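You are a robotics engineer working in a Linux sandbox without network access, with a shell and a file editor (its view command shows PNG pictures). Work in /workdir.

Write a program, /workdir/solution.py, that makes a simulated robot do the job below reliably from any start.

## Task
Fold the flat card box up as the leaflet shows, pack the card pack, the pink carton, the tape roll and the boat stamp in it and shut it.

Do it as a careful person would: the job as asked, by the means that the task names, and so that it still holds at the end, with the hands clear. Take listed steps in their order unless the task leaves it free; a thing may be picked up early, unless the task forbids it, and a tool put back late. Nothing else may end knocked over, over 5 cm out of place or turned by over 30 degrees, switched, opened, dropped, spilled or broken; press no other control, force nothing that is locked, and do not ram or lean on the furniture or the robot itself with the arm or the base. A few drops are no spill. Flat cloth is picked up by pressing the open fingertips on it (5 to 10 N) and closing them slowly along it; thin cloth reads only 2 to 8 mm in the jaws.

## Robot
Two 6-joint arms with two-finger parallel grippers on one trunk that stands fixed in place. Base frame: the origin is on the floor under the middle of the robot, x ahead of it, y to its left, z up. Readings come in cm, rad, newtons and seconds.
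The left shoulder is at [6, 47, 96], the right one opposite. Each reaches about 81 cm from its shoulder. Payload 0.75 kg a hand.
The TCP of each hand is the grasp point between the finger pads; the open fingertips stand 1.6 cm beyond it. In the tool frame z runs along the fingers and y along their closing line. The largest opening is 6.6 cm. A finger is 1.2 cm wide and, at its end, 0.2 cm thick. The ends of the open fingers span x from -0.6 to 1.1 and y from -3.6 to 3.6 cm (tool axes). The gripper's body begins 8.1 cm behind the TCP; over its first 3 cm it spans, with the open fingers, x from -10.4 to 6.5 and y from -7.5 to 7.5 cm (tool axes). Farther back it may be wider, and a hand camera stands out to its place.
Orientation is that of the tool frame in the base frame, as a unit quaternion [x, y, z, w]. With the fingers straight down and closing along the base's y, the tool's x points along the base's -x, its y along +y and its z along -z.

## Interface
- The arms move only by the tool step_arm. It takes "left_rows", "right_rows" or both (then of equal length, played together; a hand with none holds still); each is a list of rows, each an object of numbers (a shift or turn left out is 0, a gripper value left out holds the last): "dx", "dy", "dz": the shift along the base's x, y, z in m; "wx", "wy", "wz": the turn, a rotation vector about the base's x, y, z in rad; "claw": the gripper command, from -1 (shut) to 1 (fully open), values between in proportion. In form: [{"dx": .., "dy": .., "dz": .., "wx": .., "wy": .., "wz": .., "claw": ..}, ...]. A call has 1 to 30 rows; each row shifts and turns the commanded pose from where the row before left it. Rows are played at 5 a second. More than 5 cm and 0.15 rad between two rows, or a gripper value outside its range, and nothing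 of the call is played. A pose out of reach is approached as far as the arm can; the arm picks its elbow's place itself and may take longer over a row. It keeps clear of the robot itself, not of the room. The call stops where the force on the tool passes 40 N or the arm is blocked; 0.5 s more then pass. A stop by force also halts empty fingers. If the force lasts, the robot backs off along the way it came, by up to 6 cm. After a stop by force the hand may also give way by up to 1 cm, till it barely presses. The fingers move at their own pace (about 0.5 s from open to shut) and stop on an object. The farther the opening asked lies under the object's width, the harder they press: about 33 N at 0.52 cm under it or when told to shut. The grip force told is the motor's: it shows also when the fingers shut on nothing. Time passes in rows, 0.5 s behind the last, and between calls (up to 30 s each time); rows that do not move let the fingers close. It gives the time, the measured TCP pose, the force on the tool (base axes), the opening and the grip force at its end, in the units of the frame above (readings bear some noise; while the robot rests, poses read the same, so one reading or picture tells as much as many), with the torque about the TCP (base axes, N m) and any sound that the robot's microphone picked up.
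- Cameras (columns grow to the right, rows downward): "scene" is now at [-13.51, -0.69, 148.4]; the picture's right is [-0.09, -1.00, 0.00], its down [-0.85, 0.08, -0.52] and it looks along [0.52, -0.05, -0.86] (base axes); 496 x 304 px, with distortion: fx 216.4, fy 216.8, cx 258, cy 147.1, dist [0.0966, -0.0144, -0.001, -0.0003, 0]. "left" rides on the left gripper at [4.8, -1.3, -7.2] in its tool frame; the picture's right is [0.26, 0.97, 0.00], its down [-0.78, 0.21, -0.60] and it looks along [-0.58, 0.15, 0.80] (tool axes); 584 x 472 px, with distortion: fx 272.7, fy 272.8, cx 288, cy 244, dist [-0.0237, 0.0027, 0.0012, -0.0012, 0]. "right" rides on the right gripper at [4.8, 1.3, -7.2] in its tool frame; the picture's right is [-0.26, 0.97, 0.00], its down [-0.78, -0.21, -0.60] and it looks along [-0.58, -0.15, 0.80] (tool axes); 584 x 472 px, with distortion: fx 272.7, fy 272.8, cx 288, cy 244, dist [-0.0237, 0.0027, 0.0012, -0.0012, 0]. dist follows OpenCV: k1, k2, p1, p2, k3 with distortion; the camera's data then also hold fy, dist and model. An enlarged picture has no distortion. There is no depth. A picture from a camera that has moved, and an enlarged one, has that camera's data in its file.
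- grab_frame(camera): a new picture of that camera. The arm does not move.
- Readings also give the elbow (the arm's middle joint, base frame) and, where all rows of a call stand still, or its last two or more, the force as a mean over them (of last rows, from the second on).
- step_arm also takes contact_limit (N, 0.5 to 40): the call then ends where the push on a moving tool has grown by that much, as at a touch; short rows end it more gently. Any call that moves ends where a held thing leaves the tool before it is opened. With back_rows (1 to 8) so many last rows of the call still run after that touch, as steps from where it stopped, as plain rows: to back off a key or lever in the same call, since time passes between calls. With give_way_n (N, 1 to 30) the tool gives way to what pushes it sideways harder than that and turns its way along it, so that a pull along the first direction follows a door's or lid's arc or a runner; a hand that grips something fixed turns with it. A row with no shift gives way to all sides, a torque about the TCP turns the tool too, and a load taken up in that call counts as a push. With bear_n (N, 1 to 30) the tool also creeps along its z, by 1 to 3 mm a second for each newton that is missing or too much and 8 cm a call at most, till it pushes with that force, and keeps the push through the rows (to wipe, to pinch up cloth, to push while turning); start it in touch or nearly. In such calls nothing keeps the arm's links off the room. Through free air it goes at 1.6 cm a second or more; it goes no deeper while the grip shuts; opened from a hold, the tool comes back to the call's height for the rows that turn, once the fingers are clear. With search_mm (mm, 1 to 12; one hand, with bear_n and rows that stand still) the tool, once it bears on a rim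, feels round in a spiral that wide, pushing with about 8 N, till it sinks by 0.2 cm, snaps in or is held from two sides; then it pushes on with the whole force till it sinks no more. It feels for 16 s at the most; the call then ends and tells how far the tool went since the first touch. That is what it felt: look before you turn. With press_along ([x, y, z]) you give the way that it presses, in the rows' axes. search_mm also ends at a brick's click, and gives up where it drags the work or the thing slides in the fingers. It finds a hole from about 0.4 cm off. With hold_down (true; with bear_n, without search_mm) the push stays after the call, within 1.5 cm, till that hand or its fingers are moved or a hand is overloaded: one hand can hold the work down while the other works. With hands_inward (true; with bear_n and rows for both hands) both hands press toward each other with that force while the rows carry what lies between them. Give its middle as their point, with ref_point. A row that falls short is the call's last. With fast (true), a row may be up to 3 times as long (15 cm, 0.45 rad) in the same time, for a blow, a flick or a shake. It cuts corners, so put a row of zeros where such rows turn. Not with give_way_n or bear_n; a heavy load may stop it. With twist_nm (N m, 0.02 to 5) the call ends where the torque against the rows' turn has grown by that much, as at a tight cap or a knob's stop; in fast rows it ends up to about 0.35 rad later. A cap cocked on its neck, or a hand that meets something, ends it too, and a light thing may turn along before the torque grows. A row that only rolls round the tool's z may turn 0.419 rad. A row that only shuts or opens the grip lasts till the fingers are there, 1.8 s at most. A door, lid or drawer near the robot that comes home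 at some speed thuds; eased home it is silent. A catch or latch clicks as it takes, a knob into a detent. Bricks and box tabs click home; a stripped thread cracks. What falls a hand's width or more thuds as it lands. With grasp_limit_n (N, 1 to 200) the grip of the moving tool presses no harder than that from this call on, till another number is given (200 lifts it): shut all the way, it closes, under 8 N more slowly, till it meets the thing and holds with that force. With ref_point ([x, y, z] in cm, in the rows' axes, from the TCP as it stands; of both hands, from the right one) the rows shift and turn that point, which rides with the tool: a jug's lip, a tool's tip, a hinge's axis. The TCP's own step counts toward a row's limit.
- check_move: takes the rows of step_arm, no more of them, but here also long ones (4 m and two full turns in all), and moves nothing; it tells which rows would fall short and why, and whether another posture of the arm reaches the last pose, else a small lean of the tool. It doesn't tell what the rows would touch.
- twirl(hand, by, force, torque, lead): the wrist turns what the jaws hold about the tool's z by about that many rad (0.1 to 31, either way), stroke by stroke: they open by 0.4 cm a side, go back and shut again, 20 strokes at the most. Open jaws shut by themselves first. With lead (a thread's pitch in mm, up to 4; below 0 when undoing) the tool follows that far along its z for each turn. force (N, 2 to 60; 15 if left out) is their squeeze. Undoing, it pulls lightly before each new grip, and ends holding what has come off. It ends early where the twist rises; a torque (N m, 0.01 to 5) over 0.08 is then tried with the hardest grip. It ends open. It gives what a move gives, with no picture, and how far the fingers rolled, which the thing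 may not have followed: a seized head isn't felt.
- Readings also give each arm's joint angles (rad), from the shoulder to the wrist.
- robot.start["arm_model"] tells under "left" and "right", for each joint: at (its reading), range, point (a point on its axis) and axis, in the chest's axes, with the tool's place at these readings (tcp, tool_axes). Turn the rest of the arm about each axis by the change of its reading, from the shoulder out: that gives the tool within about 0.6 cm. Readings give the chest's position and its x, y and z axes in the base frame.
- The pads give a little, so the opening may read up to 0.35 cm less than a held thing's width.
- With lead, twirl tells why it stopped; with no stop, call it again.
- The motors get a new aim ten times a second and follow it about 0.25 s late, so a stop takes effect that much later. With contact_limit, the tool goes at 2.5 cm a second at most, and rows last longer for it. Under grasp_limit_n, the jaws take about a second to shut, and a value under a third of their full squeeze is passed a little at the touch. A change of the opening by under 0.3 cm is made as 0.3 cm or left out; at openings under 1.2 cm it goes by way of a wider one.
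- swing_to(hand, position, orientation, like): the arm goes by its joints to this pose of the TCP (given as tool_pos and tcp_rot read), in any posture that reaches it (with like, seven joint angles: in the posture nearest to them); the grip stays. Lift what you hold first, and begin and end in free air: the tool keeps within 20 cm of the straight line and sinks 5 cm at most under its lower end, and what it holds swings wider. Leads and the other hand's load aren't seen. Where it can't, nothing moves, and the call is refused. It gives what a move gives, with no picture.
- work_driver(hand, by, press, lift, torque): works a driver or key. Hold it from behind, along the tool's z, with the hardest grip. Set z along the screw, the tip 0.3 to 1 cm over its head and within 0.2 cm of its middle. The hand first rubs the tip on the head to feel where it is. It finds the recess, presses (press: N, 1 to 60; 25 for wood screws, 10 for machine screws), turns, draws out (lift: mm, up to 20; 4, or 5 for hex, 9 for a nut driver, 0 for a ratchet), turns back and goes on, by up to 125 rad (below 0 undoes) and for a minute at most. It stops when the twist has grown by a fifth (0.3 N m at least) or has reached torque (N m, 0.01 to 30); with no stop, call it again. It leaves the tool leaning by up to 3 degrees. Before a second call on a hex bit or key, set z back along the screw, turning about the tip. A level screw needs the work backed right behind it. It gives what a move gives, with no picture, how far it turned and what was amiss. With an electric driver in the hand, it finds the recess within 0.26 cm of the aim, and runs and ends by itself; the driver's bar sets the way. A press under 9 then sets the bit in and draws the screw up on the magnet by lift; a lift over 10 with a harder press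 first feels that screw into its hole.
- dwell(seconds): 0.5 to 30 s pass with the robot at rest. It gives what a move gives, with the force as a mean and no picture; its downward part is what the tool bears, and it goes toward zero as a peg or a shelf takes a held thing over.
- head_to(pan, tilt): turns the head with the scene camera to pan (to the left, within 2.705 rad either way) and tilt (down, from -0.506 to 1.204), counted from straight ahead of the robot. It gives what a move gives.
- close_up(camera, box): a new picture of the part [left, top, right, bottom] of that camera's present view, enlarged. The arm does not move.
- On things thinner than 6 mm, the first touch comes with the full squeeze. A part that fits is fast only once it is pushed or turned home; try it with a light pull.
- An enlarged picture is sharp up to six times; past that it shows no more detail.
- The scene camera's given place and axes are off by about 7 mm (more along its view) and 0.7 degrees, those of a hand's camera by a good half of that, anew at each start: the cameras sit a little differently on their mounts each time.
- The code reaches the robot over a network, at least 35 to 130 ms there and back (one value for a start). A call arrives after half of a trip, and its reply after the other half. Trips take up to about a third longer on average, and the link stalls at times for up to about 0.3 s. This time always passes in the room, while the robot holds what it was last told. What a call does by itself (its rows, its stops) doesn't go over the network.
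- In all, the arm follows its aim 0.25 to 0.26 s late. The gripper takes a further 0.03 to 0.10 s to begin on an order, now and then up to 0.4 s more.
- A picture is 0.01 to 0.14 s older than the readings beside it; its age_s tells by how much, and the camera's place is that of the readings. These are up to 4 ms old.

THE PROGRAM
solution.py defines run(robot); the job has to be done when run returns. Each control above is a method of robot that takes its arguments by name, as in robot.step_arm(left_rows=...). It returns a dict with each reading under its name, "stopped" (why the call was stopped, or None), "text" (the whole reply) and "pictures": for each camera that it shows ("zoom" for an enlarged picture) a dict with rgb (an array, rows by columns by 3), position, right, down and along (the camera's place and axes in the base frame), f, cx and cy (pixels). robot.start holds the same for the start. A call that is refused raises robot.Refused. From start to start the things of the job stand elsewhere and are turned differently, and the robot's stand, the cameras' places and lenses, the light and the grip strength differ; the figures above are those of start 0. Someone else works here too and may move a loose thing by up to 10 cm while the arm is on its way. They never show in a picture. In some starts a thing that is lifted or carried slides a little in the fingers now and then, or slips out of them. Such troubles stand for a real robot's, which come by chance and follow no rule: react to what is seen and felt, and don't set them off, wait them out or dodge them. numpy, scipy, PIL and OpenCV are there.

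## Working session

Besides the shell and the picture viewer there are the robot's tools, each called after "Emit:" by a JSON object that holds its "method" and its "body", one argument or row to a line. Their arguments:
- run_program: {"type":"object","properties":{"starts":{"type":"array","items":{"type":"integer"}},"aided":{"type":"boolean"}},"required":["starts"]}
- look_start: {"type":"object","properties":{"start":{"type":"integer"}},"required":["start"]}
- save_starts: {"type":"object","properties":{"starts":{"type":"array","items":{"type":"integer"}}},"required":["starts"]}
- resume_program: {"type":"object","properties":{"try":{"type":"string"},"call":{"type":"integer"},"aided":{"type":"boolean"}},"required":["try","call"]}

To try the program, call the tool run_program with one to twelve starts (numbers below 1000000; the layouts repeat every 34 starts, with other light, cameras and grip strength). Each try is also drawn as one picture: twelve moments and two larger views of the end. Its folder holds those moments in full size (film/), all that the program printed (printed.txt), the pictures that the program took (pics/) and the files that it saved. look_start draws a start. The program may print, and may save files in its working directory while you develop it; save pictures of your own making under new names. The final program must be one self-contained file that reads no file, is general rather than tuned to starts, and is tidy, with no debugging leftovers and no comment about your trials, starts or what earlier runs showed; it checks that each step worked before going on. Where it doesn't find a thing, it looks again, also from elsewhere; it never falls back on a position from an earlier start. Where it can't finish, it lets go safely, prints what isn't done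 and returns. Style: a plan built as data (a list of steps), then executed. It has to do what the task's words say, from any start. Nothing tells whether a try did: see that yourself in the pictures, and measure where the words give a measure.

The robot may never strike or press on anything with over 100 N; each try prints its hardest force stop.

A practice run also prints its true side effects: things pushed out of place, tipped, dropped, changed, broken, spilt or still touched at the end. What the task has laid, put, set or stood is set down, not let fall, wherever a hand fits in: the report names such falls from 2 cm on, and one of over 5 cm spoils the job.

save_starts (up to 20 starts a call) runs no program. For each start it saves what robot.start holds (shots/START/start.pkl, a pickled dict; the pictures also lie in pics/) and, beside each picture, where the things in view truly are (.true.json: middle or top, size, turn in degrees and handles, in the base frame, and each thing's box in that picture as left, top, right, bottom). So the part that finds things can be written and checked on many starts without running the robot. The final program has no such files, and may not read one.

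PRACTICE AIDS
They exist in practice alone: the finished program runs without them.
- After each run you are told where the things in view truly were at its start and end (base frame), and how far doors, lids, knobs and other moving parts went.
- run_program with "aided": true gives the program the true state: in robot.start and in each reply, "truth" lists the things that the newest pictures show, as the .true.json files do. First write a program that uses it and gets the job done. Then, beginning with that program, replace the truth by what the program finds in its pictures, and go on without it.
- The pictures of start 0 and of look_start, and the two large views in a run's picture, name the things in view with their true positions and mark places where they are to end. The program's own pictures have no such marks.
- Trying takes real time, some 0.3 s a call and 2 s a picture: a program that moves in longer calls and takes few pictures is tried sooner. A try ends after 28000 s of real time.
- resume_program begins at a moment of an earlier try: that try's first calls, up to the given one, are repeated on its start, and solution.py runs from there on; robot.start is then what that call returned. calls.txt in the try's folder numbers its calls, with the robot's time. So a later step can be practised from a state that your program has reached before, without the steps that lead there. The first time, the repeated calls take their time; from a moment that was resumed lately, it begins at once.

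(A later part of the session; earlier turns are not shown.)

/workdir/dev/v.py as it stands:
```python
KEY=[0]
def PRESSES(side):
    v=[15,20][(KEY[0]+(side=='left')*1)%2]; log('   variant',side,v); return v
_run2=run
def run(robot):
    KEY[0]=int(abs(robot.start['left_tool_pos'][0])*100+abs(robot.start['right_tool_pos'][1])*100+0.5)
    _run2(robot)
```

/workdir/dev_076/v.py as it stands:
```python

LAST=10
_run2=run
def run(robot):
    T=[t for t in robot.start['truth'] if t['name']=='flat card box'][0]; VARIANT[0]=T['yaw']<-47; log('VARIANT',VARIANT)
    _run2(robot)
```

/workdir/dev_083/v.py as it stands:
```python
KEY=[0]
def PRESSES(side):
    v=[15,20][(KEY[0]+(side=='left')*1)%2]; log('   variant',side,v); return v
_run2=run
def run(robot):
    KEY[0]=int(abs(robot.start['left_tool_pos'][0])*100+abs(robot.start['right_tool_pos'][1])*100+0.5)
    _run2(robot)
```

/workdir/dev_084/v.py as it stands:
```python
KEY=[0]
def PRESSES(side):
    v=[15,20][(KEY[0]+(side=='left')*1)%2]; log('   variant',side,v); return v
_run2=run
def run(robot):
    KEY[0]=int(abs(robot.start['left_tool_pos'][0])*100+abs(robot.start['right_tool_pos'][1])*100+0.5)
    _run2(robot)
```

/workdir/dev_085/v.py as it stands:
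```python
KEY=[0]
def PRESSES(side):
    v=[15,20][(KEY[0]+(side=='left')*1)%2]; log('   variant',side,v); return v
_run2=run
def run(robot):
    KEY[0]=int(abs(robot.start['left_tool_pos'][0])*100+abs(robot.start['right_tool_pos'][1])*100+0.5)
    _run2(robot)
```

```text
truly, parts that move: flat card box front wall turns from 90 (shut) to 0 (open) degrees: -0 at the start, -3.1 to 91.5 on the way, 89.4 at the end; flat card box back wall turns from 90 (shut) to 0 (open) degrees: -0 at the start, -0.1 to 90.7 on the way, 87.4 at the end; flat card box right side turns from 90 (shut) to 0 (open) degrees: 0 at the start, 0 to 161.9 on the way, 89.7 at the end; flat card box wall top turns from 90 (shut) to 0 (open) degrees: -0 at the start, -1.2 to 99.1 on the way, 81.8 at the end; flat card box left side turns from 90 (shut) to 0 (open) degrees: 0 at the start, -0.1 to 161.7 on the way, 89.7 at the end; flat card box inner wall turns from 90 (shut) to 0 (open) degrees: 0 at the start, -1.4 to 109.6 on the way, 97.1 at the end; flat card box right front ear turns from 90 (shut) to 0 (open) degrees: -0 at the start, -78.9 to 172 on the way, 89.5 at the end; flat card box right back ear turns from 90 (shut) to 0 (open) degrees: 0 at the start, -78.9 to 172 on the way, 89.3 at the end
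Letting go: the right hand was stopped.
The box is folded, packed and shut.

start 147: the program ran to its end; ended at 2179 s after 1126 calls; force stops 1, the hardest at 40 N; side effects: none; picture: runs/087_start147/film.png
truly, at the start (base frame, cm): flat card box middle [35.0, 13.1, 74.1], turned -50.0 degrees; card pack middle [57.0, -2.3, 75.7], turned -39.0 degrees; flat card box inside top [35.1, 13.2, 74.3], turned -50.0 degrees; pink carton middle [63.5, -8.5, 75.7], turned -50.0 degrees; tape roll middle [50.1, -8.9, 75.7], turned 137.0 degrees; boat stamp middle [56.3, -14.7, 75.7], turned -33.0 degrees; flat card box back wall middle [41.8, 18.8, 74.1], turned to -0.0 degrees (shut 90.0, open 0.0); flat card box left back ear middle [34.8, 27.0, 74.1], turned to 0.0 degrees (shut 90.0, open 0.0); flat card box left side middle [28.1, 21.4, 74.1], turned to 0.0 degrees (shut 90.0, open 0.0); flat card box lid middle [48.1, 24.1, 74.1], turned to -0.0 degrees (shut 90.0, open 0.0); flat card box left lid wing middle [42.0, 31.8, 74.1], turned to 0.0 degrees (shut 90.0, open 0.0); flat card box right back ear middle [48.7, 10.4, 74.1], turned to 0.0 degrees (shut 90.0, open 0.0); flat card box front wall middle [28.3, 7.4, 74.1], turned to -0.0 degrees (shut 90.0, open 0.0); flat card box right side middle [42.0, 4.8, 74.1], turned to 0.0 degrees (shut 90.0, open 0.0); flat card box right front ear middle [35.0, -1.0, 74.1], turned to -0.0 degrees (shut 90.0, open 0.0); flat card box left front ear middle [21.2, 15.5, 74.1], turned to -0.0 degrees (shut 90.0, open 0.0)
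truly, at the end (base frame, cm): flat card box middle [34.6, 1.6, 74.1], turned -13.0 degrees; flat card box inside top [34.7, 1.8, 74.3], turned -13.0 degrees; flat card box wall top middle [33.2, -4.6, 78.5], turned to 83.6 degrees (shut 90.0, open 0.0); flat card box front wall middle [33.2, -4.9, 76.3], turned to 89.3 degrees (shut 90.0, open 0.0); flat card box inner wall middle [33.3, -4.2, 76.4], turned to 95.4 degrees (shut 90.0, open 0.0); striped hand towel middle [29.0, 66.1, 75.7], its own corners [[32.5, 55.5, 74.3], [21.1, 64.1, 74.1], [29.4, 71.5, 79.1], [36.8, 68.2, 74.1]], 36% lying open; flat card box back wall middle [36.1, 8.2, 76.3], turned to 87.3 degrees (shut 90.0, open 0.0); flat card box lid flap middle [33.4, -3.7, 76.3], turned to 85.1 degrees (shut 90.0, open 0.0); flat card box left front ear middle [27.4, -3.2, 76.3], turned to 89.5 degrees (shut 90.0, open 0.0); card box leaflet middle [63.8, 44.0, 87.3], turned -47.0 degrees; flat card box left lid wing middle [26.9, 3.9, 76.6], turned to 96.4 degrees (shut 90.0, open 0.0); flat card box left side middle [26.2, 3.6, 76.3], turned to 89.7 degrees (shut 90.0, open 0.0); flat card box lid middle [34.8, 2.3, 78.2], turned to 94.5 degrees (shut 90.0, open 0.0); flat card box right side middle [43.1, -0.3, 76.3], turned to 89.7 degrees (shut 90.0, open 0.0); flat card box right lid wing middle [42.6, 0.3, 76.6], turned to 95.2 degrees (shut 90.0, open 0.0); goods board middle [55.9, -8.3, 74.4], turned -40.0 degrees
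truly, parts that move: flat card box back wall turns from 90 (shut) to 0 (open) degrees: -0 at the start, -0 to 90.7 on the way, 87.3 at the end; flat card box left back ear turns from 90 (shut) to 0 (open) degrees: 0 at the start, -77.6 to 172 on the way, 89.4 at the end; flat card box left side turns from 90 (shut) to 0 (open) degrees: 0 at the start, -0.1 to 160 on the way, 89.7 at the end; flat card box lid turns from 90 (shut) to 0 (open) degrees: -0 at the start, -8.6 to 94.5 on the way, 94.5 at the end; flat card box left lid wing turns from 90 (shut) to 0 (open) degrees: 0 at the start, 0 to 172 on the way, 96.4 at the end; flat card box right back ear turns from 90 (shut) to 0 (open) degrees: 0 at the start, -78.9 to 172 on the way, 93.1 at the end; flat card box front wall turns from 90 (shut) to 0 (open) degrees: -0 at the start, -2.2 to 90.8 on the way, 89.3 at the end; flat card box right side turns from 90 (shut) to 0 (open) degrees: 0 at the start, 0 to 161.8 on the way, 89.7 at the end
The box is folded, packed and shut.

start 150: the program ran to its end; ended at 2246 s after 1144 calls; force stops 1, the hardest at 48 N; side effects: none; picture: runs/087_start150/film.png
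truly, at the start (base frame, cm): flat card box middle [36.7, 11.2, 74.1], turned -45.0 degrees; card pack middle [58.5, -1.2, 75.7], turned -49.0 degrees; flat card box inside top [36.8, 11.3, 74.3], turned -45.0 degrees; pink carton middle [63.8, -8.4, 75.7], turned -60.0 degrees; tape roll middle [50.6, -6.4, 75.7], turned 127.0 degrees; boat stamp middle [55.6, -13.3, 75.7], turned -43.0 degrees; flat card box left front ear middle [22.7, 12.4, 74.1], turned to -0.0 degrees (shut 90.0, open 0.0); flat card box front wall middle [30.5, 4.9, 74.1], turned to -0.0 degrees (shut 90.0, open 0.0); flat card box wall top middle [28.7, 3.1, 74.1], turned to -0.0 degrees (shut 90.0, open 0.0); flat card box left side middle [29.1, 18.8, 74.1], turned to 0.0 degrees (shut 90.0, open 0.0); flat card box inner wall middle [27.0, 1.4, 74.1], turned to 0.0 degrees (shut 90.0, open 0.0); flat card box right front ear middle [38.0, -2.9, 74.1], turned to -0.0 degrees (shut 90.0, open 0.0); flat card box left back ear middle [35.2, 25.0, 74.1], turned to 0.0 degrees (shut 90.0, open 0.0); flat card box back wall middle [42.9, 17.4, 74.1], turned to -0.0 degrees (shut 90.0, open 0.0); flat card box right side middle [44.4, 3.5, 74.1], turned to 0.0 degrees (shut 90.0, open 0.0); flat card box right back ear middle [50.6, 9.8, 74.1], turned to 0.0 degrees (shut 90.0, open 0.0)
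truly, at the end (base frame, cm): flat card box middle [34.7, 2.6, 74.1], turned -18.0 degrees; flat card box inside top [34.8, 2.8, 74.3], turned -18.0 degrees; flat card box back wall middle [36.8, 9.1, 76.3], turned to 87.3 degrees (shut 90.0, open 0.0); flat card box wall top middle [32.8, -3.4, 78.5], turned to 86.8 degrees (shut 90.0, open 0.0); striped hand towel middle [29.0, 66.1, 75.7], its own corners [[32.5, 55.5, 74.3], [21.1, 64.1, 74.1], [29.4, 71.5, 79.1], [36.8, 68.2, 74.1]], 36% lying open; flat card box front wall middle [32.7, -3.8, 76.3], turned to 89.3 degrees (shut 90.0, open 0.0); flat card box inner wall middle [32.9, -3.1, 76.4], turned to 92.2 degrees (shut 90.0, open 0.0); flat card box left lid wing middle [27.3, 5.5, 76.5], turned to 97.0 degrees (shut 90.0, open 0.0); flat card box lid flap middle [33.1, -2.6, 76.1], turned to 83.9 degrees (shut 90.0, open 0.0); flat card box left side middle [26.5, 5.2, 76.3], turned to 89.7 degrees (shut 90.0, open 0.0); flat card box left front ear middle [27.1, -1.6, 76.3], turned to 89.5 degrees (shut 90.0, open 0.0); flat card box lid middle [35.0, 3.3, 78.1], turned to 95.7 degrees (shut 90.0, open 0.0); card box leaflet middle [66.0, 41.7, 87.3], turned -32.0 degrees; flat card box right side middle [43.0, 0.0, 76.3], turned to 89.7 degrees (shut 90.0, open 0.0); flat card box right lid wing middle [42.5, 0.7, 76.5], turned to 96.3 degrees (shut 90.0, open 0.0); goods board middle [55.7, -7.7, 74.4], turned -61.0 degrees
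truly, parts that move: flat card box left front ear turns from 90 (shut) to 0 (open) degrees: -0 at the start, -78.9 to 172.1 on the way, 89.5 at the end; flat card box front wall turns from 90 (shut) to 0 (open) degrees: -0 at the start, -3.2 to 90.9 on the way, 89.3 at the end; flat card box wall top turns from 90 (shut) to 0 (open) degrees: -0 at the start, -2 to 98 on the way, 86.8 at the end; flat card box left side turns from 90 (shut) to 0 (open) degrees: 0 at the start, -0.1 to 161.6 on the way, 89.7 at the end; flat card box inner wall turns from 90 (shut) to 0 (open) degrees: 0 at the start, -1.5 to 109.1 on the way, 92.2 at the end; flat card box right front ear turns from 90 (shut) to 0 (open) degrees: -0 at the start, -78.8 to 107.3 on the way, 89.5 at the end; flat card box left back ear turns from 90 (shut) to 0 (open) degrees: 0 at the start, -78.9 to 172.1 on the way, 89.4 at the end; flat card box back wall turns from 90 (shut) to 0 (open) degrees: -0 at the start, -3.9 to 90.6 on the way, 87.3 at the end
Letting go: the right hand was stopped.
The box is folded, packed and shut.

start 152: the program ran to its end; ended at 1989 s after 1055 calls; force stops 1, the hardest at 41 N; side effects: none; picture: runs/087_start152/film.png
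truly, at the start (base frame, cm): flat card box middle [37.8, 10.7, 74.1], turned -40.0 degrees; card pack middle [56.6, -4.2, 75.7], turned -26.0 degrees; flat card box inside top [37.9, 10.8, 74.3], turned -40.0 degrees; pink carton middle [64.4, -8.6, 75.7], turned -37.0 degrees; tape roll middle [51.5, -12.2, 75.7], turned 150.0 degrees; boat stamp middle [58.9, -16.4, 75.7], turned -20.0 degrees; flat card box left side middle [29.5, 17.7, 74.1], turned to 0.0 degrees (shut 90.0, open 0.0); flat card box left back ear middle [35.2, 24.4, 74.1], turned to 0.0 degrees (shut 90.0, open 0.0); flat card box left front ear middle [23.7, 10.8, 74.1], turned to -0.0 degrees (shut 90.0, open 0.0); flat card box back wall middle [43.5, 17.5, 74.1], turned to -0.0 degrees (shut 90.0, open 0.0); flat card box front wall middle [32.1, 4.0, 74.1], turned to -0.0 degrees (shut 90.0, open 0.0); flat card box wall top middle [30.5, 2.1, 74.1], turned to -0.0 degrees (shut 90.0, open 0.0); flat card box inner wall middle [28.9, 0.2, 74.1], turned to 0.0 degrees (shut 90.0, open 0.0); flat card box left lid wing middle [41.5, 30.3, 74.1], turned to 0.0 degrees (shut 90.0, open 0.0); flat card box right side middle [46.1, 3.7, 74.1], turned to 0.0 degrees (shut 90.0, open 0.0); flat card box lid middle [48.8, 23.8, 74.1], turned to -0.0 degrees (shut 90.0, open 0.0)
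truly, at the end (base frame, cm): flat card box middle [34.4, 0.4, 74.1], turned -16.0 degrees; flat card box inside top [34.4, 0.6, 74.3], turned -16.0 degrees; flat card box wall top middle [32.6, -5.7, 78.5], turned to 85.7 degrees (shut 90.0, open 0.0); flat card box front wall middle [32.5, -6.0, 76.3], turned to 89.3 degrees (shut 90.0, open 0.0); flat card box inner wall middle [32.7, -5.3, 76.4], turned to 93.5 degrees (shut 90.0, open 0.0); flat card box lid flap middle [32.8, -4.9, 76.1], turned to 83.8 degrees (shut 90.0, open 0.0); flat card box left front ear middle [26.9, -4.0, 76.3], turned to 89.5 degrees (shut 90.0, open 0.0); striped hand towel middle [29.0, 66.1, 75.7], its own corners [[32.5, 55.5, 74.3], [21.1, 64.1, 74.1], [29.4, 71.5, 79.1], [36.8, 68.2, 74.1]], 36% lying open; flat card box back wall middle [36.3, 6.9, 76.3], turned to 87.3 degrees (shut 90.0, open 0.0); flat card box left lid wing middle [26.8, 3.2, 76.5], turned to 95.0 degrees (shut 90.0, open 0.0); card box leaflet middle [66.0, 38.6, 87.3], turned -51.0 degrees; flat card box left side middle [26.1, 2.9, 76.3], turned to 90.0 degrees (shut 90.0, open 0.0); flat card box lid middle [34.6, 1.1, 78.1], turned to 95.6 degrees (shut 90.0, open 0.0); flat card box right side middle [42.7, -2.0, 76.3], turned to 89.7 degrees (shut 90.0, open 0.0); flat card box right lid wing middle [42.3, -1.3, 76.5], turned to 93.8 degrees (shut 90.0, open 0.0); goods board middle [56.3, -10.8, 74.4], turned -26.0 degrees
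truly, parts that move: flat card box left side turns from 90 (shut) to 0 (open) degrees: 0 at the start, -0.1 to 159.7 on the way, 90 at the end; flat card box left back ear turns from 90 (shut) to 0 (open) degrees: 0 at the start, -77.1 to 172 on the way, 89.4 at the end; flat card box left front ear turns from 90 (shut) to 0 (open) degrees: -0 at the start, -77.1 to 172.1 on the way, 89.5 at the end; flat card box back wall turns from 90 (shut) to 0 (open) degrees: -0 at the start, -0.6 to 90.6 on the way, 87.3 at the end; flat card box front wall turns from 90 (shut) to 0 (open) degrees: -0 at the start, -3.1 to 90.8 on the way, 89.3 at the end; flat card box wall top turns from 90 (shut) to 0 (open) degrees: -0 at the start, -1.3 to 98.5 on the way, 85.7 at the end; flat card box inner wall turns from 90 (shut) to 0 (open) degrees: 0 at the start, -1.5 to 109 on the way, 93.5 at the end; flat card box left lid wing turns from 90 (shut) to 0 (open) degrees: 0 at the start, 0 to 172 on the way, 95 at the end
The box is folded, packed and shut.

start 153: the program ran to its end; ended at 2058 s after 1064 calls; force stops 1, the hardest at 40 N; side effects: none; picture: runs/087_start153/film.png
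truly, at the start (base frame, cm): flat card box middle [33.8, 13.9, 74.1], turned -49.0 degrees; card pack middle [58.1, -4.9, 75.7], turned -44.0 degrees; flat card box inside top [33.9, 14.0, 74.3], turned -49.0 degrees; pink carton middle [64.1, -11.6, 75.7], turned -55.0 degrees; tape roll middle [50.7, -10.9, 75.7], turned 132.0 degrees; boat stamp middle [56.4, -17.2, 75.7], turned -38.0 degrees; flat card box front wall middle [27.2, 8.1, 74.1], turned to -0.0 degrees (shut 90.0, open 0.0); flat card box back wall middle [40.4, 19.7, 74.1], turned to -0.0 degrees (shut 90.0, open 0.0); flat card box left side middle [26.6, 22.0, 74.1], turned to 0.0 degrees (shut 90.0, open 0.0); flat card box wall top middle [25.3, 6.4, 74.1], turned to -0.0 degrees (shut 90.0, open 0.0); flat card box right side middle [40.9, 5.8, 74.1], turned to 0.0 degrees (shut 90.0, open 0.0); flat card box left front ear middle [19.9, 16.0, 74.1], turned to -0.0 degrees (shut 90.0, open 0.0); flat card box inner wall middle [23.4, 4.8, 74.1], turned to 0.0 degrees (shut 90.0, open 0.0); flat card box left back ear middle [33.2, 27.8, 74.1], turned to 0.0 degrees (shut 90.0, open 0.0); flat card box right front ear middle [34.1, -0.2, 74.1], turned to -0.0 degrees (shut 90.0, open 0.0); flat card box right back ear middle [47.5, 11.6, 74.1], turned to 0.0 degrees (shut 90.0, open 0.0)
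truly, at the end (base frame, cm): flat card box middle [34.9, 0.9, 74.1], turned -7.0 degrees; flat card box inside top [34.9, 1.1, 74.3], turned -7.0 degrees; flat card box wall top middle [34.1, -5.4, 78.5], turned to 85.5 degrees (shut 90.0, open 0.0); flat card box front wall middle [34.1, -5.7, 76.3], turned to 89.3 degrees (shut 90.0, open 0.0); flat card box inner wall middle [34.2, -5.0, 76.4], turned to 93.5 degrees (shut 90.0, open 0.0); striped hand towel middle [29.0, 66.1, 75.7], its own corners [[32.5, 55.5, 74.3], [21.1, 64.1, 74.1], [29.4, 71.5, 79.1], [36.8, 68.2, 74.1]], 36% lying open; flat card box lid flap middle [34.2, -4.5, 76.1], turned to 84.0 degrees (shut 90.0, open 0.0); flat card box back wall middle [35.7, 7.6, 76.3], turned to 87.3 degrees (shut 90.0, open 0.0); card box leaflet middle [66.1, 41.3, 87.3], turned -52.0 degrees; flat card box left lid wing middle [26.9, 2.4, 76.5], turned to 93.6 degrees (shut 90.0, open 0.0); flat card box lid middle [35.0, 1.6, 78.1], turned to 95.5 degrees (shut 90.0, open 0.0); flat card box left side middle [26.3, 2.0, 76.3], turned to 90.3 degrees (shut 90.0, open 0.0); flat card box right side middle [43.5, -0.1, 76.3], turned to 89.7 degrees (shut 90.0, open 0.0); flat card box right lid wing middle [43.0, 0.5, 76.5], turned to 94.6 degrees (shut 90.0, open 0.0); goods board middle [56.5, -10.5, 74.4], turned -43.0 degrees
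truly, parts that move: flat card box front wall turns from 90 (shut) to 0 (open) degrees: -0 at the start, -2.7 to 90.8 on the way, 89.3 at the end; flat card box back wall turns from 90 (shut) to 0 (open) degrees: -0 at the start, -0.5 to 90.7 on the way, 87.3 at the end; flat card box left side turns from 90 (shut) to 0 (open) degrees: 0 at the start, -0.1 to 161.7 on the way, 90.3 at the end; flat card box wall top turns from 90 (shut) to 0 (open) degrees: -0 at the start, -1.2 to 98.4 on the way, 85.5 at the end; flat card box right side turns from 90 (shut) to 0 (open) degrees: 0 at the start, 0 to 161.9 on the way, 89.7 at the end; flat card box left front ear turns from 90 (shut) to 0 (open) degrees: -0 at the start, -78.8 to 172.1 on the way, 89.5 at the end; flat card box inner wall turns from 90 (shut) to 0 (open) degrees: 0 at the start, -1.5 to 109.4 on the way, 93.5 at the end; flat card box left back ear turns from 90 (shut) to 0 (open) degrees: 0 at the start, -78.9 to 172.1 on the way, 89.4 at the end
Letting go: the left hand was stopped.
The box is folded, packed and shut.

start 154: the program ran to its end; ended at 2358 s after 1201 calls; force stops 1, the hardest at 40 N; side effects: none; picture: runs/087_start154/film.png
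truly, at the start (base frame, cm): flat card box middle [34.4, 14.9, 74.1], turned -60.0 degrees; card pack middle [55.7, -3.1, 75.7], turned -39.0 degrees; flat card box inside top [34.5, 15.0, 74.3], turned -60.0 degrees; pink carton middle [62.3, -9.2, 75.7], turned -50.0 degrees; tape roll middle [48.9, -9.8, 75.7], turned 137.0 degrees; boat stamp middle [55.2, -15.5, 75.7], turned -33.0 degrees; flat card box front wall middle [26.7, 10.5, 74.1], turned to -0.0 degrees (shut 90.0, open 0.0); flat card box wall top middle [24.6, 9.2, 74.1], turned to -0.0 degrees (shut 90.0, open 0.0); flat card box left side middle [29.0, 24.3, 74.1], turned to 0.0 degrees (shut 90.0, open 0.0); flat card box back wall middle [42.0, 19.3, 74.1], turned to -0.0 degrees (shut 90.0, open 0.0); flat card box inner wall middle [22.5, 8.0, 74.1], turned to 0.0 degrees (shut 90.0, open 0.0); flat card box left front ear middle [21.2, 19.7, 74.1], turned to -0.0 degrees (shut 90.0, open 0.0); flat card box right side middle [39.8, 5.5, 74.1], turned to 0.0 degrees (shut 90.0, open 0.0); flat card box right front ear middle [32.0, 1.0, 74.1], turned to -0.0 degrees (shut 90.0, open 0.0); flat card box left back ear middle [36.6, 28.6, 74.1], turned to 0.0 degrees (shut 90.0, open 0.0); flat card box right back ear middle [47.4, 9.9, 74.1], turned to 0.0 degrees (shut 90.0, open 0.0)
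truly, at the end (base frame, cm): flat card box middle [34.5, 0.8, 74.1], turned -14.0 degrees; flat card box inside top [34.6, 1.0, 74.3], turned -14.0 degrees; flat card box wall top middle [33.0, -5.3, 78.5], turned to 81.9 degrees (shut 90.0, open 0.0); flat card box front wall middle [32.9, -5.6, 76.3], turned to 89.4 degrees (shut 90.0, open 0.0); flat card box inner wall middle [33.0, -4.9, 76.4], turned to 97.1 degrees (shut 90.0, open 0.0); flat card box lid flap middle [33.2, -4.5, 76.2], turned to 84.6 degrees (shut 90.0, open 0.0); flat card box left front ear middle [27.2, -3.8, 76.3], turned to 89.5 degrees (shut 90.0, open 0.0); striped hand towel middle [29.0, 66.1, 75.7], its own corners [[32.5, 55.5, 74.3], [21.1, 64.1, 74.1], [29.4, 71.5, 79.1], [36.8, 68.2, 74.1]], 36% lying open; flat card box back wall middle [36.2, 7.4, 76.3], turned to 87.3 degrees (shut 90.0, open 0.0); flat card box left lid wing middle [26.8, 3.3, 76.6], turned to 94.4 degrees (shut 90.0, open 0.0); flat card box lid middle [34.7, 1.5, 78.2], turned to 95.0 degrees (shut 90.0, open 0.0); flat card box left side middle [26.2, 3.0, 76.3], turned to 89.7 degrees (shut 90.0, open 0.0); card box leaflet middle [66.9, 40.4, 87.3], turned -52.0 degrees; flat card box right side middle [42.9, -1.3, 76.3], turned to 89.7 degrees (shut 90.0, open 0.0); flat card box right lid wing middle [42.5, -0.7, 76.6], turned to 95.2 degrees (shut 90.0, open 0.0); goods board middle [54.1, -9.8, 74.4], turned -37.0 degrees
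truly, parts that move: flat card box front wall turns from 90 (shut) to 0 (open) degrees: -0 at the start, -3.5 to 90.8 on the way, 89.4 at the end; flat card box wall top turns from 90 (shut) to 0 (open) degrees: -0 at the start, -2.4 to 98.5 on the way, 81.9 at the end; flat card box left side turns from 90 (shut) to 0 (open) degrees: 0 at the start, 0 to 159.9 on the way, 89.7 at the end; flat card box back wall turns from 90 (shut) to 0 (open) degrees: -0 at the start, -0.2 to 90.6 on the way, 87.3 at the end; flat card box inner wall turns from 90 (shut) to 0 (open) degrees: 0 at the start, -6.7 to 108.3 on the way, 97.1 at the end; flat card box left front ear turns from 90 (shut) to 0 (open) degrees: -0 at the start, -77.5 to 172.1 on the way, 89.5 at the end; flat card box right side turns from 90 (shut) to 0 (open) degrees: 0 at the start, 0 to 161.9 on the way, 89.7 at the end; flat card box right front ear turns from 90 (shut) to 0 (open) degrees: -0 at the start, -78.8 to 172 on the way, 89.5 at the end
The box is folded, packed and shut.

start 155: the program ran to its end; ended at 2063 s after 1066 calls; force stops 1, the hardest at 40 N; side effects: none; picture: runs/087_start155/film.png
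truly, at the start (base frame, cm): flat card box middle [37.5, 11.1, 74.1], turned -45.0 degrees; card pack middle [57.6, -2.0, 75.7], turned -50.0 degrees; flat card box inside top [37.6, 11.2, 74.3], turned -45.0 degrees; pink carton middle [62.9, -9.3, 75.7], turned -61.0 degrees; tape roll middle [49.6, -7.1, 75.7], turned 126.0 degrees; boat stamp middle [54.6, -14.0, 75.7], turned -44.0 degrees; flat card box left back ear middle [36.1, 25.0, 74.1], turned to 0.0 degrees (shut 90.0, open 0.0); flat card box back wall middle [43.7, 17.3, 74.1], turned to -0.0 degrees (shut 90.0, open 0.0); flat card box left side middle [29.9, 18.8, 74.1], turned to 0.0 degrees (shut 90.0, open 0.0); flat card box left lid wing middle [43.0, 30.3, 74.1], turned to 0.0 degrees (shut 90.0, open 0.0); flat card box lid middle [49.7, 23.2, 74.1], turned to -0.0 degrees (shut 90.0, open 0.0); flat card box front wall middle [31.2, 4.9, 74.1], turned to -0.0 degrees (shut 90.0, open 0.0); flat card box left front ear middle [23.4, 12.5, 74.1], turned to -0.0 degrees (shut 90.0, open 0.0); flat card box right back ear middle [51.3, 9.6, 74.1], turned to 0.0 degrees (shut 90.0, open 0.0); flat card box right side middle [45.1, 3.4, 74.1], turned to 0.0 degrees (shut 90.0, open 0.0); flat card box wall top middle [29.4, 3.2, 74.1], turned to -0.0 degrees (shut 90.0, open 0.0)
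truly, at the end (base frame, cm): flat card box middle [34.1, 1.6, 74.1], turned -13.0 degrees; flat card box inside top [34.1, 1.8, 74.3], turned -13.0 degrees; flat card box wall top middle [32.6, -4.6, 78.5], turned to 85.7 degrees (shut 90.0, open 0.0); flat card box front wall middle [32.5, -4.9, 76.3], turned to 89.3 degrees (shut 90.0, open 0.0); striped hand towel middle [29.0, 66.1, 75.7], its own corners [[32.5, 55.5, 74.3], [21.1, 64.1, 74.1], [29.4, 71.5, 79.1], [36.8, 68.2, 74.1]], 36% lying open; flat card box inner wall middle [32.7, -4.2, 76.4], turned to 93.4 degrees (shut 90.0, open 0.0); flat card box lid flap middle [32.8, -3.8, 76.1], turned to 84.1 degrees (shut 90.0, open 0.0); flat card box left front ear middle [26.8, -3.2, 76.3], turned to 89.5 degrees (shut 90.0, open 0.0); flat card box back wall middle [35.6, 8.2, 76.3], turned to 87.3 degrees (shut 90.0, open 0.0); flat card box left lid wing middle [26.4, 4.0, 76.5], turned to 95.5 degrees (shut 90.0, open 0.0); card box leaflet middle [66.0, 40.0, 87.3], turned -45.0 degrees; flat card box left side middle [25.6, 3.6, 76.3], turned to 89.7 degrees (shut 90.0, open 0.0); flat card box lid middle [34.2, 2.3, 78.1], turned to 95.5 degrees (shut 90.0, open 0.0); flat card box right side middle [42.5, -0.4, 76.3], turned to 89.7 degrees (shut 90.0, open 0.0); flat card box right lid wing middle [42.0, 0.2, 76.5], turned to 95.1 degrees (shut 90.0, open 0.0); goods board middle [55.7, -7.8, 74.4], turned -57.0 degrees
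truly, parts that move: flat card box left back ear turns from 90 (shut) to 0 (open) degrees: 0 at the start, -77.8 to 172.1 on the way, 89.5 at the end; flat card box back wall turns from 90 (shut) to 0 (open) degrees: -0 at the start, -0.5 to 90.6 on the way, 87.3 at the end; flat card box left side turns from 90 (shut) to 0 (open) degrees: 0 at the start, -0.1 to 160.1 on the way, 89.7 at the end; flat card box left lid wing turns from 90 (shut) to 0 (open) degrees: 0 at the start, 0 to 172 on the way, 95.5 at the end; flat card box lid turns from 90 (shut) to 0 (open) degrees: -0 at the start, -10.5 to 95.5 on the way, 95.5 at the end; flat card box front wall turns from 90 (shut) to 0 (open) degrees: -0 at the start, -2.8 to 90.8 on the way, 89.3 at the end; flat card box left front ear turns from 90 (shut) to 0 (open) degrees: -0 at the start, -77.9 to 172.1 on the way, 89.5 at the end; flat card box right back ear turns from 90 (shut) to 0 (open) degrees: 0 at the start, -78.9 to 172 on the way, 89.3 at the end
The box is folded, packed and shut.

start 156: the program ran to its end; ended at 1992 s after 1044 calls; force stops 0; side effects: none; picture: runs/087_start156/film.png
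truly, at the start (base frame, cm): flat card box middle [34.3, 13.5, 74.1], turned -45.0 degrees; card pack middle [56.3, -3.9, 75.7], turned -39.0 degrees; flat card box inside top [34.4, 13.7, 74.3], turned -45.0 degrees; pink carton middle [62.9, -10.0, 75.7], turned -50.0 degrees; tape roll middle [49.5, -10.5, 75.7], turned 137.0 degrees; boat stamp middle [55.7, -16.3, 75.7], turned -33.0 degrees; flat card box front wall middle [28.0, 7.3, 74.1], turned to -0.0 degrees (shut 90.0, open 0.0); flat card box left side middle [26.7, 21.2, 74.1], turned to 0.0 degrees (shut 90.0, open 0.0); flat card box back wall middle [40.6, 19.8, 74.1], turned to -0.0 degrees (shut 90.0, open 0.0); flat card box wall top middle [26.3, 5.6, 74.1], turned to -0.0 degrees (shut 90.0, open 0.0); flat card box right side middle [41.9, 5.9, 74.1], turned to 0.0 degrees (shut 90.0, open 0.0); flat card box inner wall middle [24.5, 3.8, 74.1], turned to 0.0 degrees (shut 90.0, open 0.0); flat card box left back ear middle [32.9, 27.4, 74.1], turned to 0.0 degrees (shut 90.0, open 0.0); flat card box right front ear middle [35.5, -0.5, 74.1], turned to -0.0 degrees (shut 90.0, open 0.0); goods board middle [55.4, -9.9, 74.4], turned -43.0 degrees; flat card box right back ear middle [48.1, 12.1, 74.1], turned to 0.0 degrees (shut 90.0, open 0.0)
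truly, at the end (base frame, cm): flat card box middle [35.0, 2.5, 74.1], turned -7.0 degrees; flat card box inside top [35.0, 2.7, 74.3], turned -7.0 degrees; flat card box wall top middle [34.2, -3.8, 78.5], turned to 84.4 degrees (shut 90.0, open 0.0); flat card box back wall middle [35.9, 9.2, 76.3], turned to 88.2 degrees (shut 90.0, open 0.0); striped hand towel middle [29.0, 66.1, 75.7], its own corners [[32.5, 55.5, 74.3], [21.1, 64.1, 74.1], [29.4, 71.5, 79.1], [36.8, 68.2, 74.1]], 36% lying open; flat card box front wall middle [34.1, -4.1, 76.3], turned to 89.3 degrees (shut 90.0, open 0.0); flat card box left front ear middle [28.3, -3.0, 76.3], turned to 89.5 degrees (shut 90.0, open 0.0); flat card box inner wall middle [34.2, -3.4, 76.4], turned to 94.6 degrees (shut 90.0, open 0.0); flat card box lid flap middle [34.3, -3.0, 76.1], turned to 84.9 degrees (shut 90.0, open 0.0); card box leaflet middle [63.8, 43.8, 87.3], turned -43.0 degrees; flat card box left lid wing middle [27.1, 4.0, 76.5], turned to 94.3 degrees (shut 90.0, open 0.0); flat card box left side middle [26.4, 3.6, 76.3], turned to 89.6 degrees (shut 90.0, open 0.0); flat card box lid middle [35.1, 3.1, 78.1], turned to 94.8 degrees (shut 90.0, open 0.0); goods board middle [55.0, -10.1, 74.4], turned -41.0 degrees; flat card box right lid wing middle [43.0, 1.9, 76.5], turned to 95.9 degrees (shut 90.0, open 0.0); flat card box right side middle [43.6, 1.4, 76.3], turned to 89.7 degrees (shut 90.0, open 0.0)
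truly, parts that move: flat card box front wall turns from 90 (shut) to 0 (open) degrees: -0 at the start, -3.5 to 90.6 on the way, 89.3 at the end; flat card box left side turns from 90 (shut) to 0 (open) degrees: 0 at the start, 0 to 161.6 on the way, 89.6 at the end; flat card box back wall turns from 90 (shut) to 0 (open) degrees: -0 at the start, -0.3 to 90.7 on the way, 88.2 at the end; flat card box wall top turns from 90 (shut) to 0 (open) degrees: -0 at the start, -1.2 to 97.9 on the way, 84.4 at the end; flat card box right side turns from 90 (shut) to 0 (open) degrees: 0 at the start, 0 to 161.9 on the way, 89.7 at the end; flat card box inner wall turns from 90 (shut) to 0 (open) degrees: 0 at the start, -1.3 to 109.3 on the way, 94.6 at the end; flat card box left back ear turns from 90 (shut) to 0 (open) degrees: 0 at the start, -78.9 to 172 on the way, 89.3 at the end; flat card box right front ear turns from 90 (shut) to 0 (open) degrees: -0 at the start, -78.8 to 172 on the way, 89.5 at the end
The box is folded, packed and shut.

start 157: the program ran to its end; ended at 2056 s after 1039 calls; force stops 1, the hardest at 40 N; side effects: none; picture: runs/087_start157/film.png
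truly, at the start (base frame, cm): flat card box middle [36.4, 12.9, 74.1], turned -41.0 degrees; card pack middle [59.3, -2.1, 75.7], turned -57.0 degrees; flat card box inside top [36.5, 13.0, 74.3], turned -41.0 degrees; pink carton middle [63.7, -9.9, 75.7], turned -68.0 degrees; tape roll middle [50.8, -6.3, 75.7], turned 119.0 degrees; boat stamp middle [54.9, -13.7, 75.7], turned -51.0 degrees; flat card box back wall middle [42.2, 19.6, 74.1], turned to -0.0 degrees (shut 90.0, open 0.0); flat card box left side middle [28.2, 20.0, 74.1], turned to 0.0 degrees (shut 90.0, open 0.0); flat card box left back ear middle [33.9, 26.6, 74.1], turned to 0.0 degrees (shut 90.0, open 0.0); flat card box right side middle [44.6, 5.9, 74.1], turned to 0.0 degrees (shut 90.0, open 0.0); flat card box front wall middle [30.7, 6.2, 74.1], turned to -0.0 degrees (shut 90.0, open 0.0); flat card box lid middle [47.6, 25.9, 74.1], turned to -0.0 degrees (shut 90.0, open 0.0); flat card box right back ear middle [50.3, 12.5, 74.1], turned to 0.0 degrees (shut 90.0, open 0.0); flat card box right front ear middle [38.7, -1.0, 74.1], turned to -0.0 degrees (shut 90.0, open 0.0); flat card box wall top middle [29.0, 4.3, 74.1], turned to -0.0 degrees (shut 90.0, open 0.0); flat card box left lid wing middle [40.3, 32.5, 74.1], turned to 0.0 degrees (shut 90.0, open 0.0)
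truly, at the end (base frame, cm): flat card box middle [35.3, 2.1, 74.1], turned -9.0 degrees; flat card box inside top [35.3, 2.3, 74.3], turned -9.0 degrees; flat card box wall top middle [34.3, -4.2, 78.5], turned to 86.0 degrees (shut 90.0, open 0.0); flat card box front wall middle [34.3, -4.5, 76.3], turned to 89.3 degrees (shut 90.0, open 0.0); flat card box back wall middle [36.3, 8.8, 76.3], turned to 88.0 degrees (shut 90.0, open 0.0); striped hand towel middle [29.0, 66.1, 75.7], its own corners [[32.5, 55.5, 74.3], [21.1, 64.1, 74.1], [29.4, 71.5, 79.1], [36.8, 68.2, 74.1]], 36% lying open; flat card box left front ear middle [28.5, -3.3, 76.3], turned to 89.5 degrees (shut 90.0, open 0.0); flat card box inner wall middle [34.4, -3.8, 76.4], turned to 93.1 degrees (shut 90.0, open 0.0); flat card box lid flap middle [34.5, -3.4, 76.1], turned to 84.6 degrees (shut 90.0, open 0.0); flat card box left lid wing middle [27.4, 3.8, 76.5], turned to 94.9 degrees (shut 90.0, open 0.0); card box leaflet middle [64.7, 44.6, 87.3], turned -45.0 degrees; flat card box left side middle [26.7, 3.4, 76.3], turned to 89.6 degrees (shut 90.0, open 0.0); flat card box lid middle [35.4, 2.7, 78.1], turned to 95.1 degrees (shut 90.0, open 0.0); flat card box right side middle [43.9, 0.8, 76.3], turned to 89.7 degrees (shut 90.0, open 0.0); flat card box right lid wing middle [43.3, 1.4, 76.5], turned to 95.0 degrees (shut 90.0, open 0.0); goods board middle [55.7, -8.6, 74.4], turned -63.0 degrees
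truly, parts that move: flat card box back wall turns from 90 (shut) to 0 (open) degrees: -0 at the start, -0.1 to 90.7 on the way, 88 at the end; flat card box left side turns from 90 (shut) to 0 (open) degrees: 0 at the start, 0 to 159 on the way, 89.6 at the end; flat card box left back ear turns from 90 (shut) to 0 (open) degrees: 0 at the start, -75.6 to 172 on the way, 89.3 at the end; flat card box right side turns from 90 (shut) to 0 (open) degrees: 0 at the start, 0 to 161.7 on the way, 89.7 at the end; flat card box front wall turns from 90 (shut) to 0 (open) degrees: -0 at the start, -3.1 to 90.8 on the way, 89.3 at the end; flat card box lid turns from 90 (shut) to 0 (open) degrees: -0 at the start, -8.7 to 95.1 on the way, 95.1 at the end; flat card box right back ear turns from 90 (shut) to 0 (open) degrees: 0 at the start, -78.8 to 172 on the way, 93.2 at the end; flat card box right front ear turns from 90 (shut) to 0 (open) degrees: -0 at the start, -78.9 to 172 on the way, 89.5 at the end
The box is folded, packed and shut.

start 158: the program ran to its end; ended at 2145 s after 1116 calls; force stops 0; side effects: none; picture: runs/087_start158/film.png
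truly, at the start (base frame, cm): flat card box middle [36.2, 11.9, 74.1], turned -32.0 degrees; card pack middle [58.5, -1.8, 75.7], turned -47.0 degrees; flat card box inside top [36.3, 12.0, 74.3], turned -32.0 degrees; pink carton middle [64.2, -8.7, 75.7], turned -58.0 degrees; tape roll middle [50.8, -7.4, 75.7], turned 129.0 degrees; boat stamp middle [56.2, -14.0, 75.7], turned -41.0 degrees; flat card box front wall middle [31.4, 4.4, 74.1], turned to -0.0 degrees (shut 90.0, open 0.0); flat card box right front ear middle [40.5, -1.5, 74.1], turned to -0.0 degrees (shut 90.0, open 0.0); flat card box inner wall middle [28.8, 0.2, 74.1], turned to 0.0 degrees (shut 90.0, open 0.0); flat card box wall top middle [30.1, 2.3, 74.1], turned to -0.0 degrees (shut 90.0, open 0.0); flat card box left side middle [27.0, 17.7, 74.1], turned to 0.0 degrees (shut 90.0, open 0.0); flat card box left front ear middle [22.2, 10.0, 74.1], turned to -0.0 degrees (shut 90.0, open 0.0); flat card box back wall middle [40.9, 19.3, 74.1], turned to -0.0 degrees (shut 90.0, open 0.0); flat card box right side middle [45.3, 6.1, 74.1], turned to 0.0 degrees (shut 90.0, open 0.0); flat card box left back ear middle [31.8, 25.0, 74.1], turned to 0.0 degrees (shut 90.0, open 0.0); flat card box right back ear middle [50.0, 13.5, 74.1], turned to 0.0 degrees (shut 90.0, open 0.0)
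truly, at the end (base frame, cm): flat card box middle [34.5, 1.6, 74.1], turned -14.0 degrees; flat card box inside top [34.5, 1.8, 74.3], turned -14.0 degrees; flat card box wall top middle [33.0, -4.5, 78.5], turned to 87.6 degrees (shut 90.0, open 0.0); flat card box front wall middle [32.9, -4.8, 76.3], turned to 89.4 degrees (shut 90.0, open 0.0); flat card box inner wall middle [33.0, -4.2, 76.4], turned to 92.4 degrees (shut 90.0, open 0.0); striped hand towel middle [29.0, 66.1, 75.7], its own corners [[32.5, 55.5, 74.3], [21.1, 64.1, 74.1], [29.4, 71.5, 79.1], [36.8, 68.2, 74.1]], 36% lying open; flat card box back wall middle [36.2, 8.2, 76.3], turned to 87.3 degrees (shut 90.0, open 0.0); flat card box lid flap middle [33.1, -3.7, 76.2], turned to 83.0 degrees (shut 90.0, open 0.0); flat card box left front ear middle [27.2, -3.1, 76.3], turned to 89.5 degrees (shut 90.0, open 0.0); flat card box left lid wing middle [26.8, 4.1, 76.6], turned to 94.4 degrees (shut 90.0, open 0.0); flat card box left side middle [26.1, 3.8, 76.3], turned to 89.7 degrees (shut 90.0, open 0.0); flat card box lid middle [34.7, 2.3, 78.2], turned to 95.4 degrees (shut 90.0, open 0.0); card box leaflet middle [67.2, 41.1, 87.3], turned -57.0 degrees; flat card box right side middle [42.9, -0.5, 76.3], turned to 89.7 degrees (shut 90.0, open 0.0); flat card box right lid wing middle [42.5, 0.2, 76.5], turned to 93.8 degrees (shut 90.0, open 0.0); goods board middle [56.3, -7.8, 74.4], turned -51.0 degrees
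truly, parts that move: flat card box front wall turns from 90 (shut) to 0 (open) degrees: -0 at the start, -3.5 to 90.8 on the way, 89.4 at the end; flat card box right front ear turns from 90 (shut) to 0 (open) degrees: -0 at the start, -78.8 to 172 on the way, 89.5 at the end; flat card box inner wall turns from 90 (shut) to 0 (open) degrees: 0 at the start, -1.5 to 109.3 on the way, 92.4 at the end; flat card box wall top turns from 90 (shut) to 0 (open) degrees: -0 at the start, -1.4 to 97.2 on the way, 87.6 at the end; flat card box left side turns from 90 (shut) to 0 (open) degrees: 0 at the start, -0.1 to 161.6 on the way, 89.7 at the end; flat card box left front ear turns from 90 (shut) to 0 (open) degrees: -0 at the start, -78.8 to 172.1 on the way, 89.5 at the end; flat card box back wall turns from 90 (shut) to 0 (open) degrees: -0 at the start, -0.1 to 90.7 on the way, 87.3 at the end; flat card box right side turns from 90 (shut) to 0 (open) degrees: 0 at the start, 0 to 161.7 on the way, 89.7 at the end
The box is folded, packed and shut.
```

View /workdir/runs/087_start143/film.png

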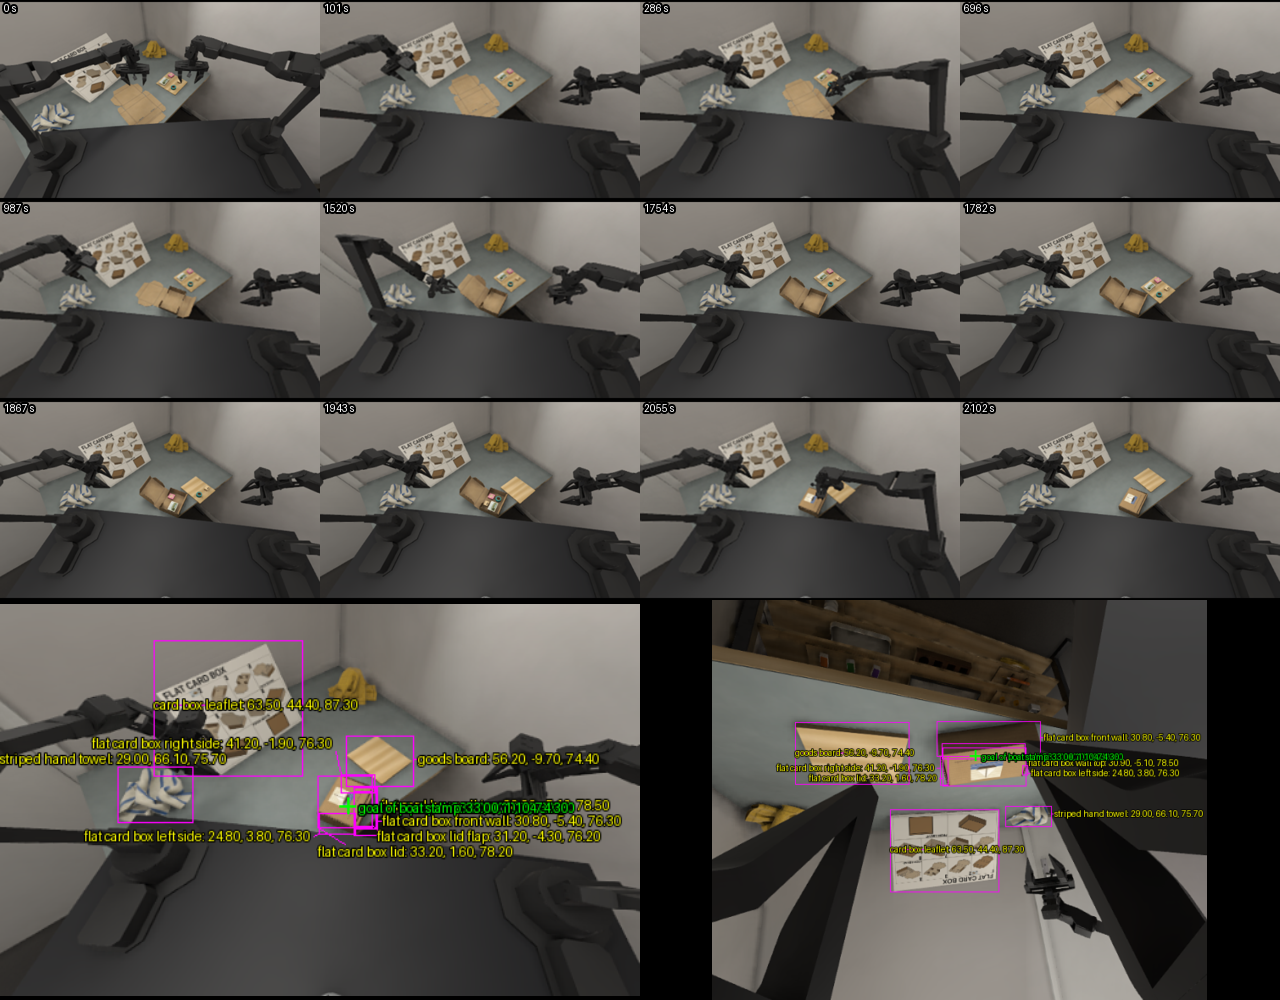

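```bash
cd /workdir && cp solution.py tmp/solution_087.py && rm -rf dev_087 && cp -r dev dev_087 && head -5 runs/087_start143/calls.txt && for d in runs/087_*; do echo $d; grep -n -i -E "stop|force" $d/calls.txt | cut -c1-220 | head; done; ls runs/087_start143/pics | wc -l
```

```text
1 6.6 s step_arm
2 8.0 s step_arm
3 14.7 s step_arm
4 18.7 s step_arm
5 19.9 s head_to
runs/087_start137
runs/087_start140
runs/087_start143
runs/087_start147
runs/087_start150
runs/087_start152
runs/087_start153
runs/087_start154
runs/087_start155
runs/087_start156
runs/087_start157
runs/087_start158
572
```

```bash
cd /workdir && ls runs/087_start143/pics | tail -60 | tr '\n' ' '; tail -130 runs/087_start143/calls.txt | grep -v step_arm | tr '\n' ';'; cat tmp/s9.py
```

```text
921_zoom.json 921_zoom.png 924_right.json 924_right.png 925_zoom.json 925_zoom.png 933_zoom.json 933_zoom.png 934_left.json 934_left.png 935_right.json 935_right.png 948_zoom.json 948_zoom.png 949_left.json 949_left.png 950_right.json 950_right.png 951_scene.json 951_scene.png 952_zoom.json 952_zoom.png 953_scene.json 953_scene.png 954_zoom.json 954_zoom.png 956_right.json 956_right.png 957_zoom.json 957_zoom.png 964_zoom.json 964_zoom.png 965_left.json 965_left.png 966_right.json 966_right.png 979_zoom.json 979_zoom.png 980_left.json 980_left.png 981_right.json 981_right.png 982_scene.json 982_scene.png 983_zoom.json 983_zoom.png 984_scene.json 984_scene.png 985_zoom.json 985_zoom.png 987_right.json 987_right.png 988_zoom.json 988_zoom.png 993_zoom.json 993_zoom.png 994_left.json 994_left.png 995_right.json 995_right.png 957 1900.6 s close_up;958 1900.8 s grab_frame;959 1901.2 s close_up;961 1907.9 s grab_frame;962 1908.0 s close_up;968 1918.3 s close_up;969 1918.4 s grab_frame;970 1918.5 s grab_frame;983 1939.8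 s close_up;984 1940.0 s grab_frame;985 1940.1 s grab_frame;986 1941.2 s grab_frame;987 1941.6 s close_up;988 1943.1 s grab_frame;989 1943.5 s close_up;990 1945.2 s grab_frame;991 1945.6 s close_up;992 1947.1 s grab_frame;993 1947.5 s close_up;994 1947.7 s grab_frame;995 1948.0 s close_up;999 1962.3 s close_up;1000 1962.5 s grab_frame;1001 1962.6 s grab_frame;1021 1985.3 s close_up;1022 1985.4 s grab_frame;1023 1985.5 s grab_frame;1030 1999.7 s close_up;1031 1999.8 s grab_frame;1032 2000.0 s grab_frame;1054 2037.2 s close_up;1055 2037.3 s grab_frame;1056 2037.4 s grab_frame;1059 2055.6 s close_up;1060 2055.7 s grab_frame;1061 2055.8 s grab_frame;1069 2075.3 s close_up;1070 2075.4 s grab_frame;1071 2075.6 s grab_frame;1072 2077.1 s grab_frame;1082 2101.4 s grab_frame;1083 2101.6 s grab_frame;1084 2101.8 s close_up;1085 2101.9 s grab_frame;1086 2102.0 s grab_frame;exec(open('/workdir/tmp/v.py').read())
for d in data(sys.argv[1]):
    if d['tag']=='move' and d['stop']: print(d['n'],d['stop'])
```

```bash
cd /workdir && cat > tmp/ends.py <<'E'
import sys,glob,os,cv2,numpy as np
run=sys.argv[1]; tiles=[]
for d in sorted(glob.glob(f'/workdir/runs/{run}_start*'),key=lambda s:int(s.split('start')[-1])):
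    P=sorted((int(os.path.basename(f).split('_')[0]),f) for f in glob.glob(d+'/pics/*.png'))
    kinds=''.join({'zoom':'z','scene':'s','left':'l','right':'r'}[f.split('_')[-1][:-4]] for _,f in P)
    i=kinds.rfind('szsz')+3   # last look for a good
    j=kinds.rfind('zlr')
    row=[]
    for k in (i,j):
        im=cv2.imread(P[k][1]); h,w=im.shape[:2]
        if k==i: im=im[int(h*.2):int(h*.8),int(w*.2):int(w*.8)]
        row.append(cv2.resize(im,(260,240),interpolation=cv2.INTER_AREA))
    t=np.hstack(row); cv2.putText(t,d.split('start')[-1],(4,18),0,0.6,(0,255,255),2); tiles.append(t)
while len(tiles)%3: tiles.append(tiles[0]*0)
cv2.imwrite('/workdir/tmp/ends.png',np.vstack([np.hstack(tiles[i:i+3]) for i in range(0,len(tiles),3)]))
E
python3 tmp/ends.py 087
```

```text
(no output)
```

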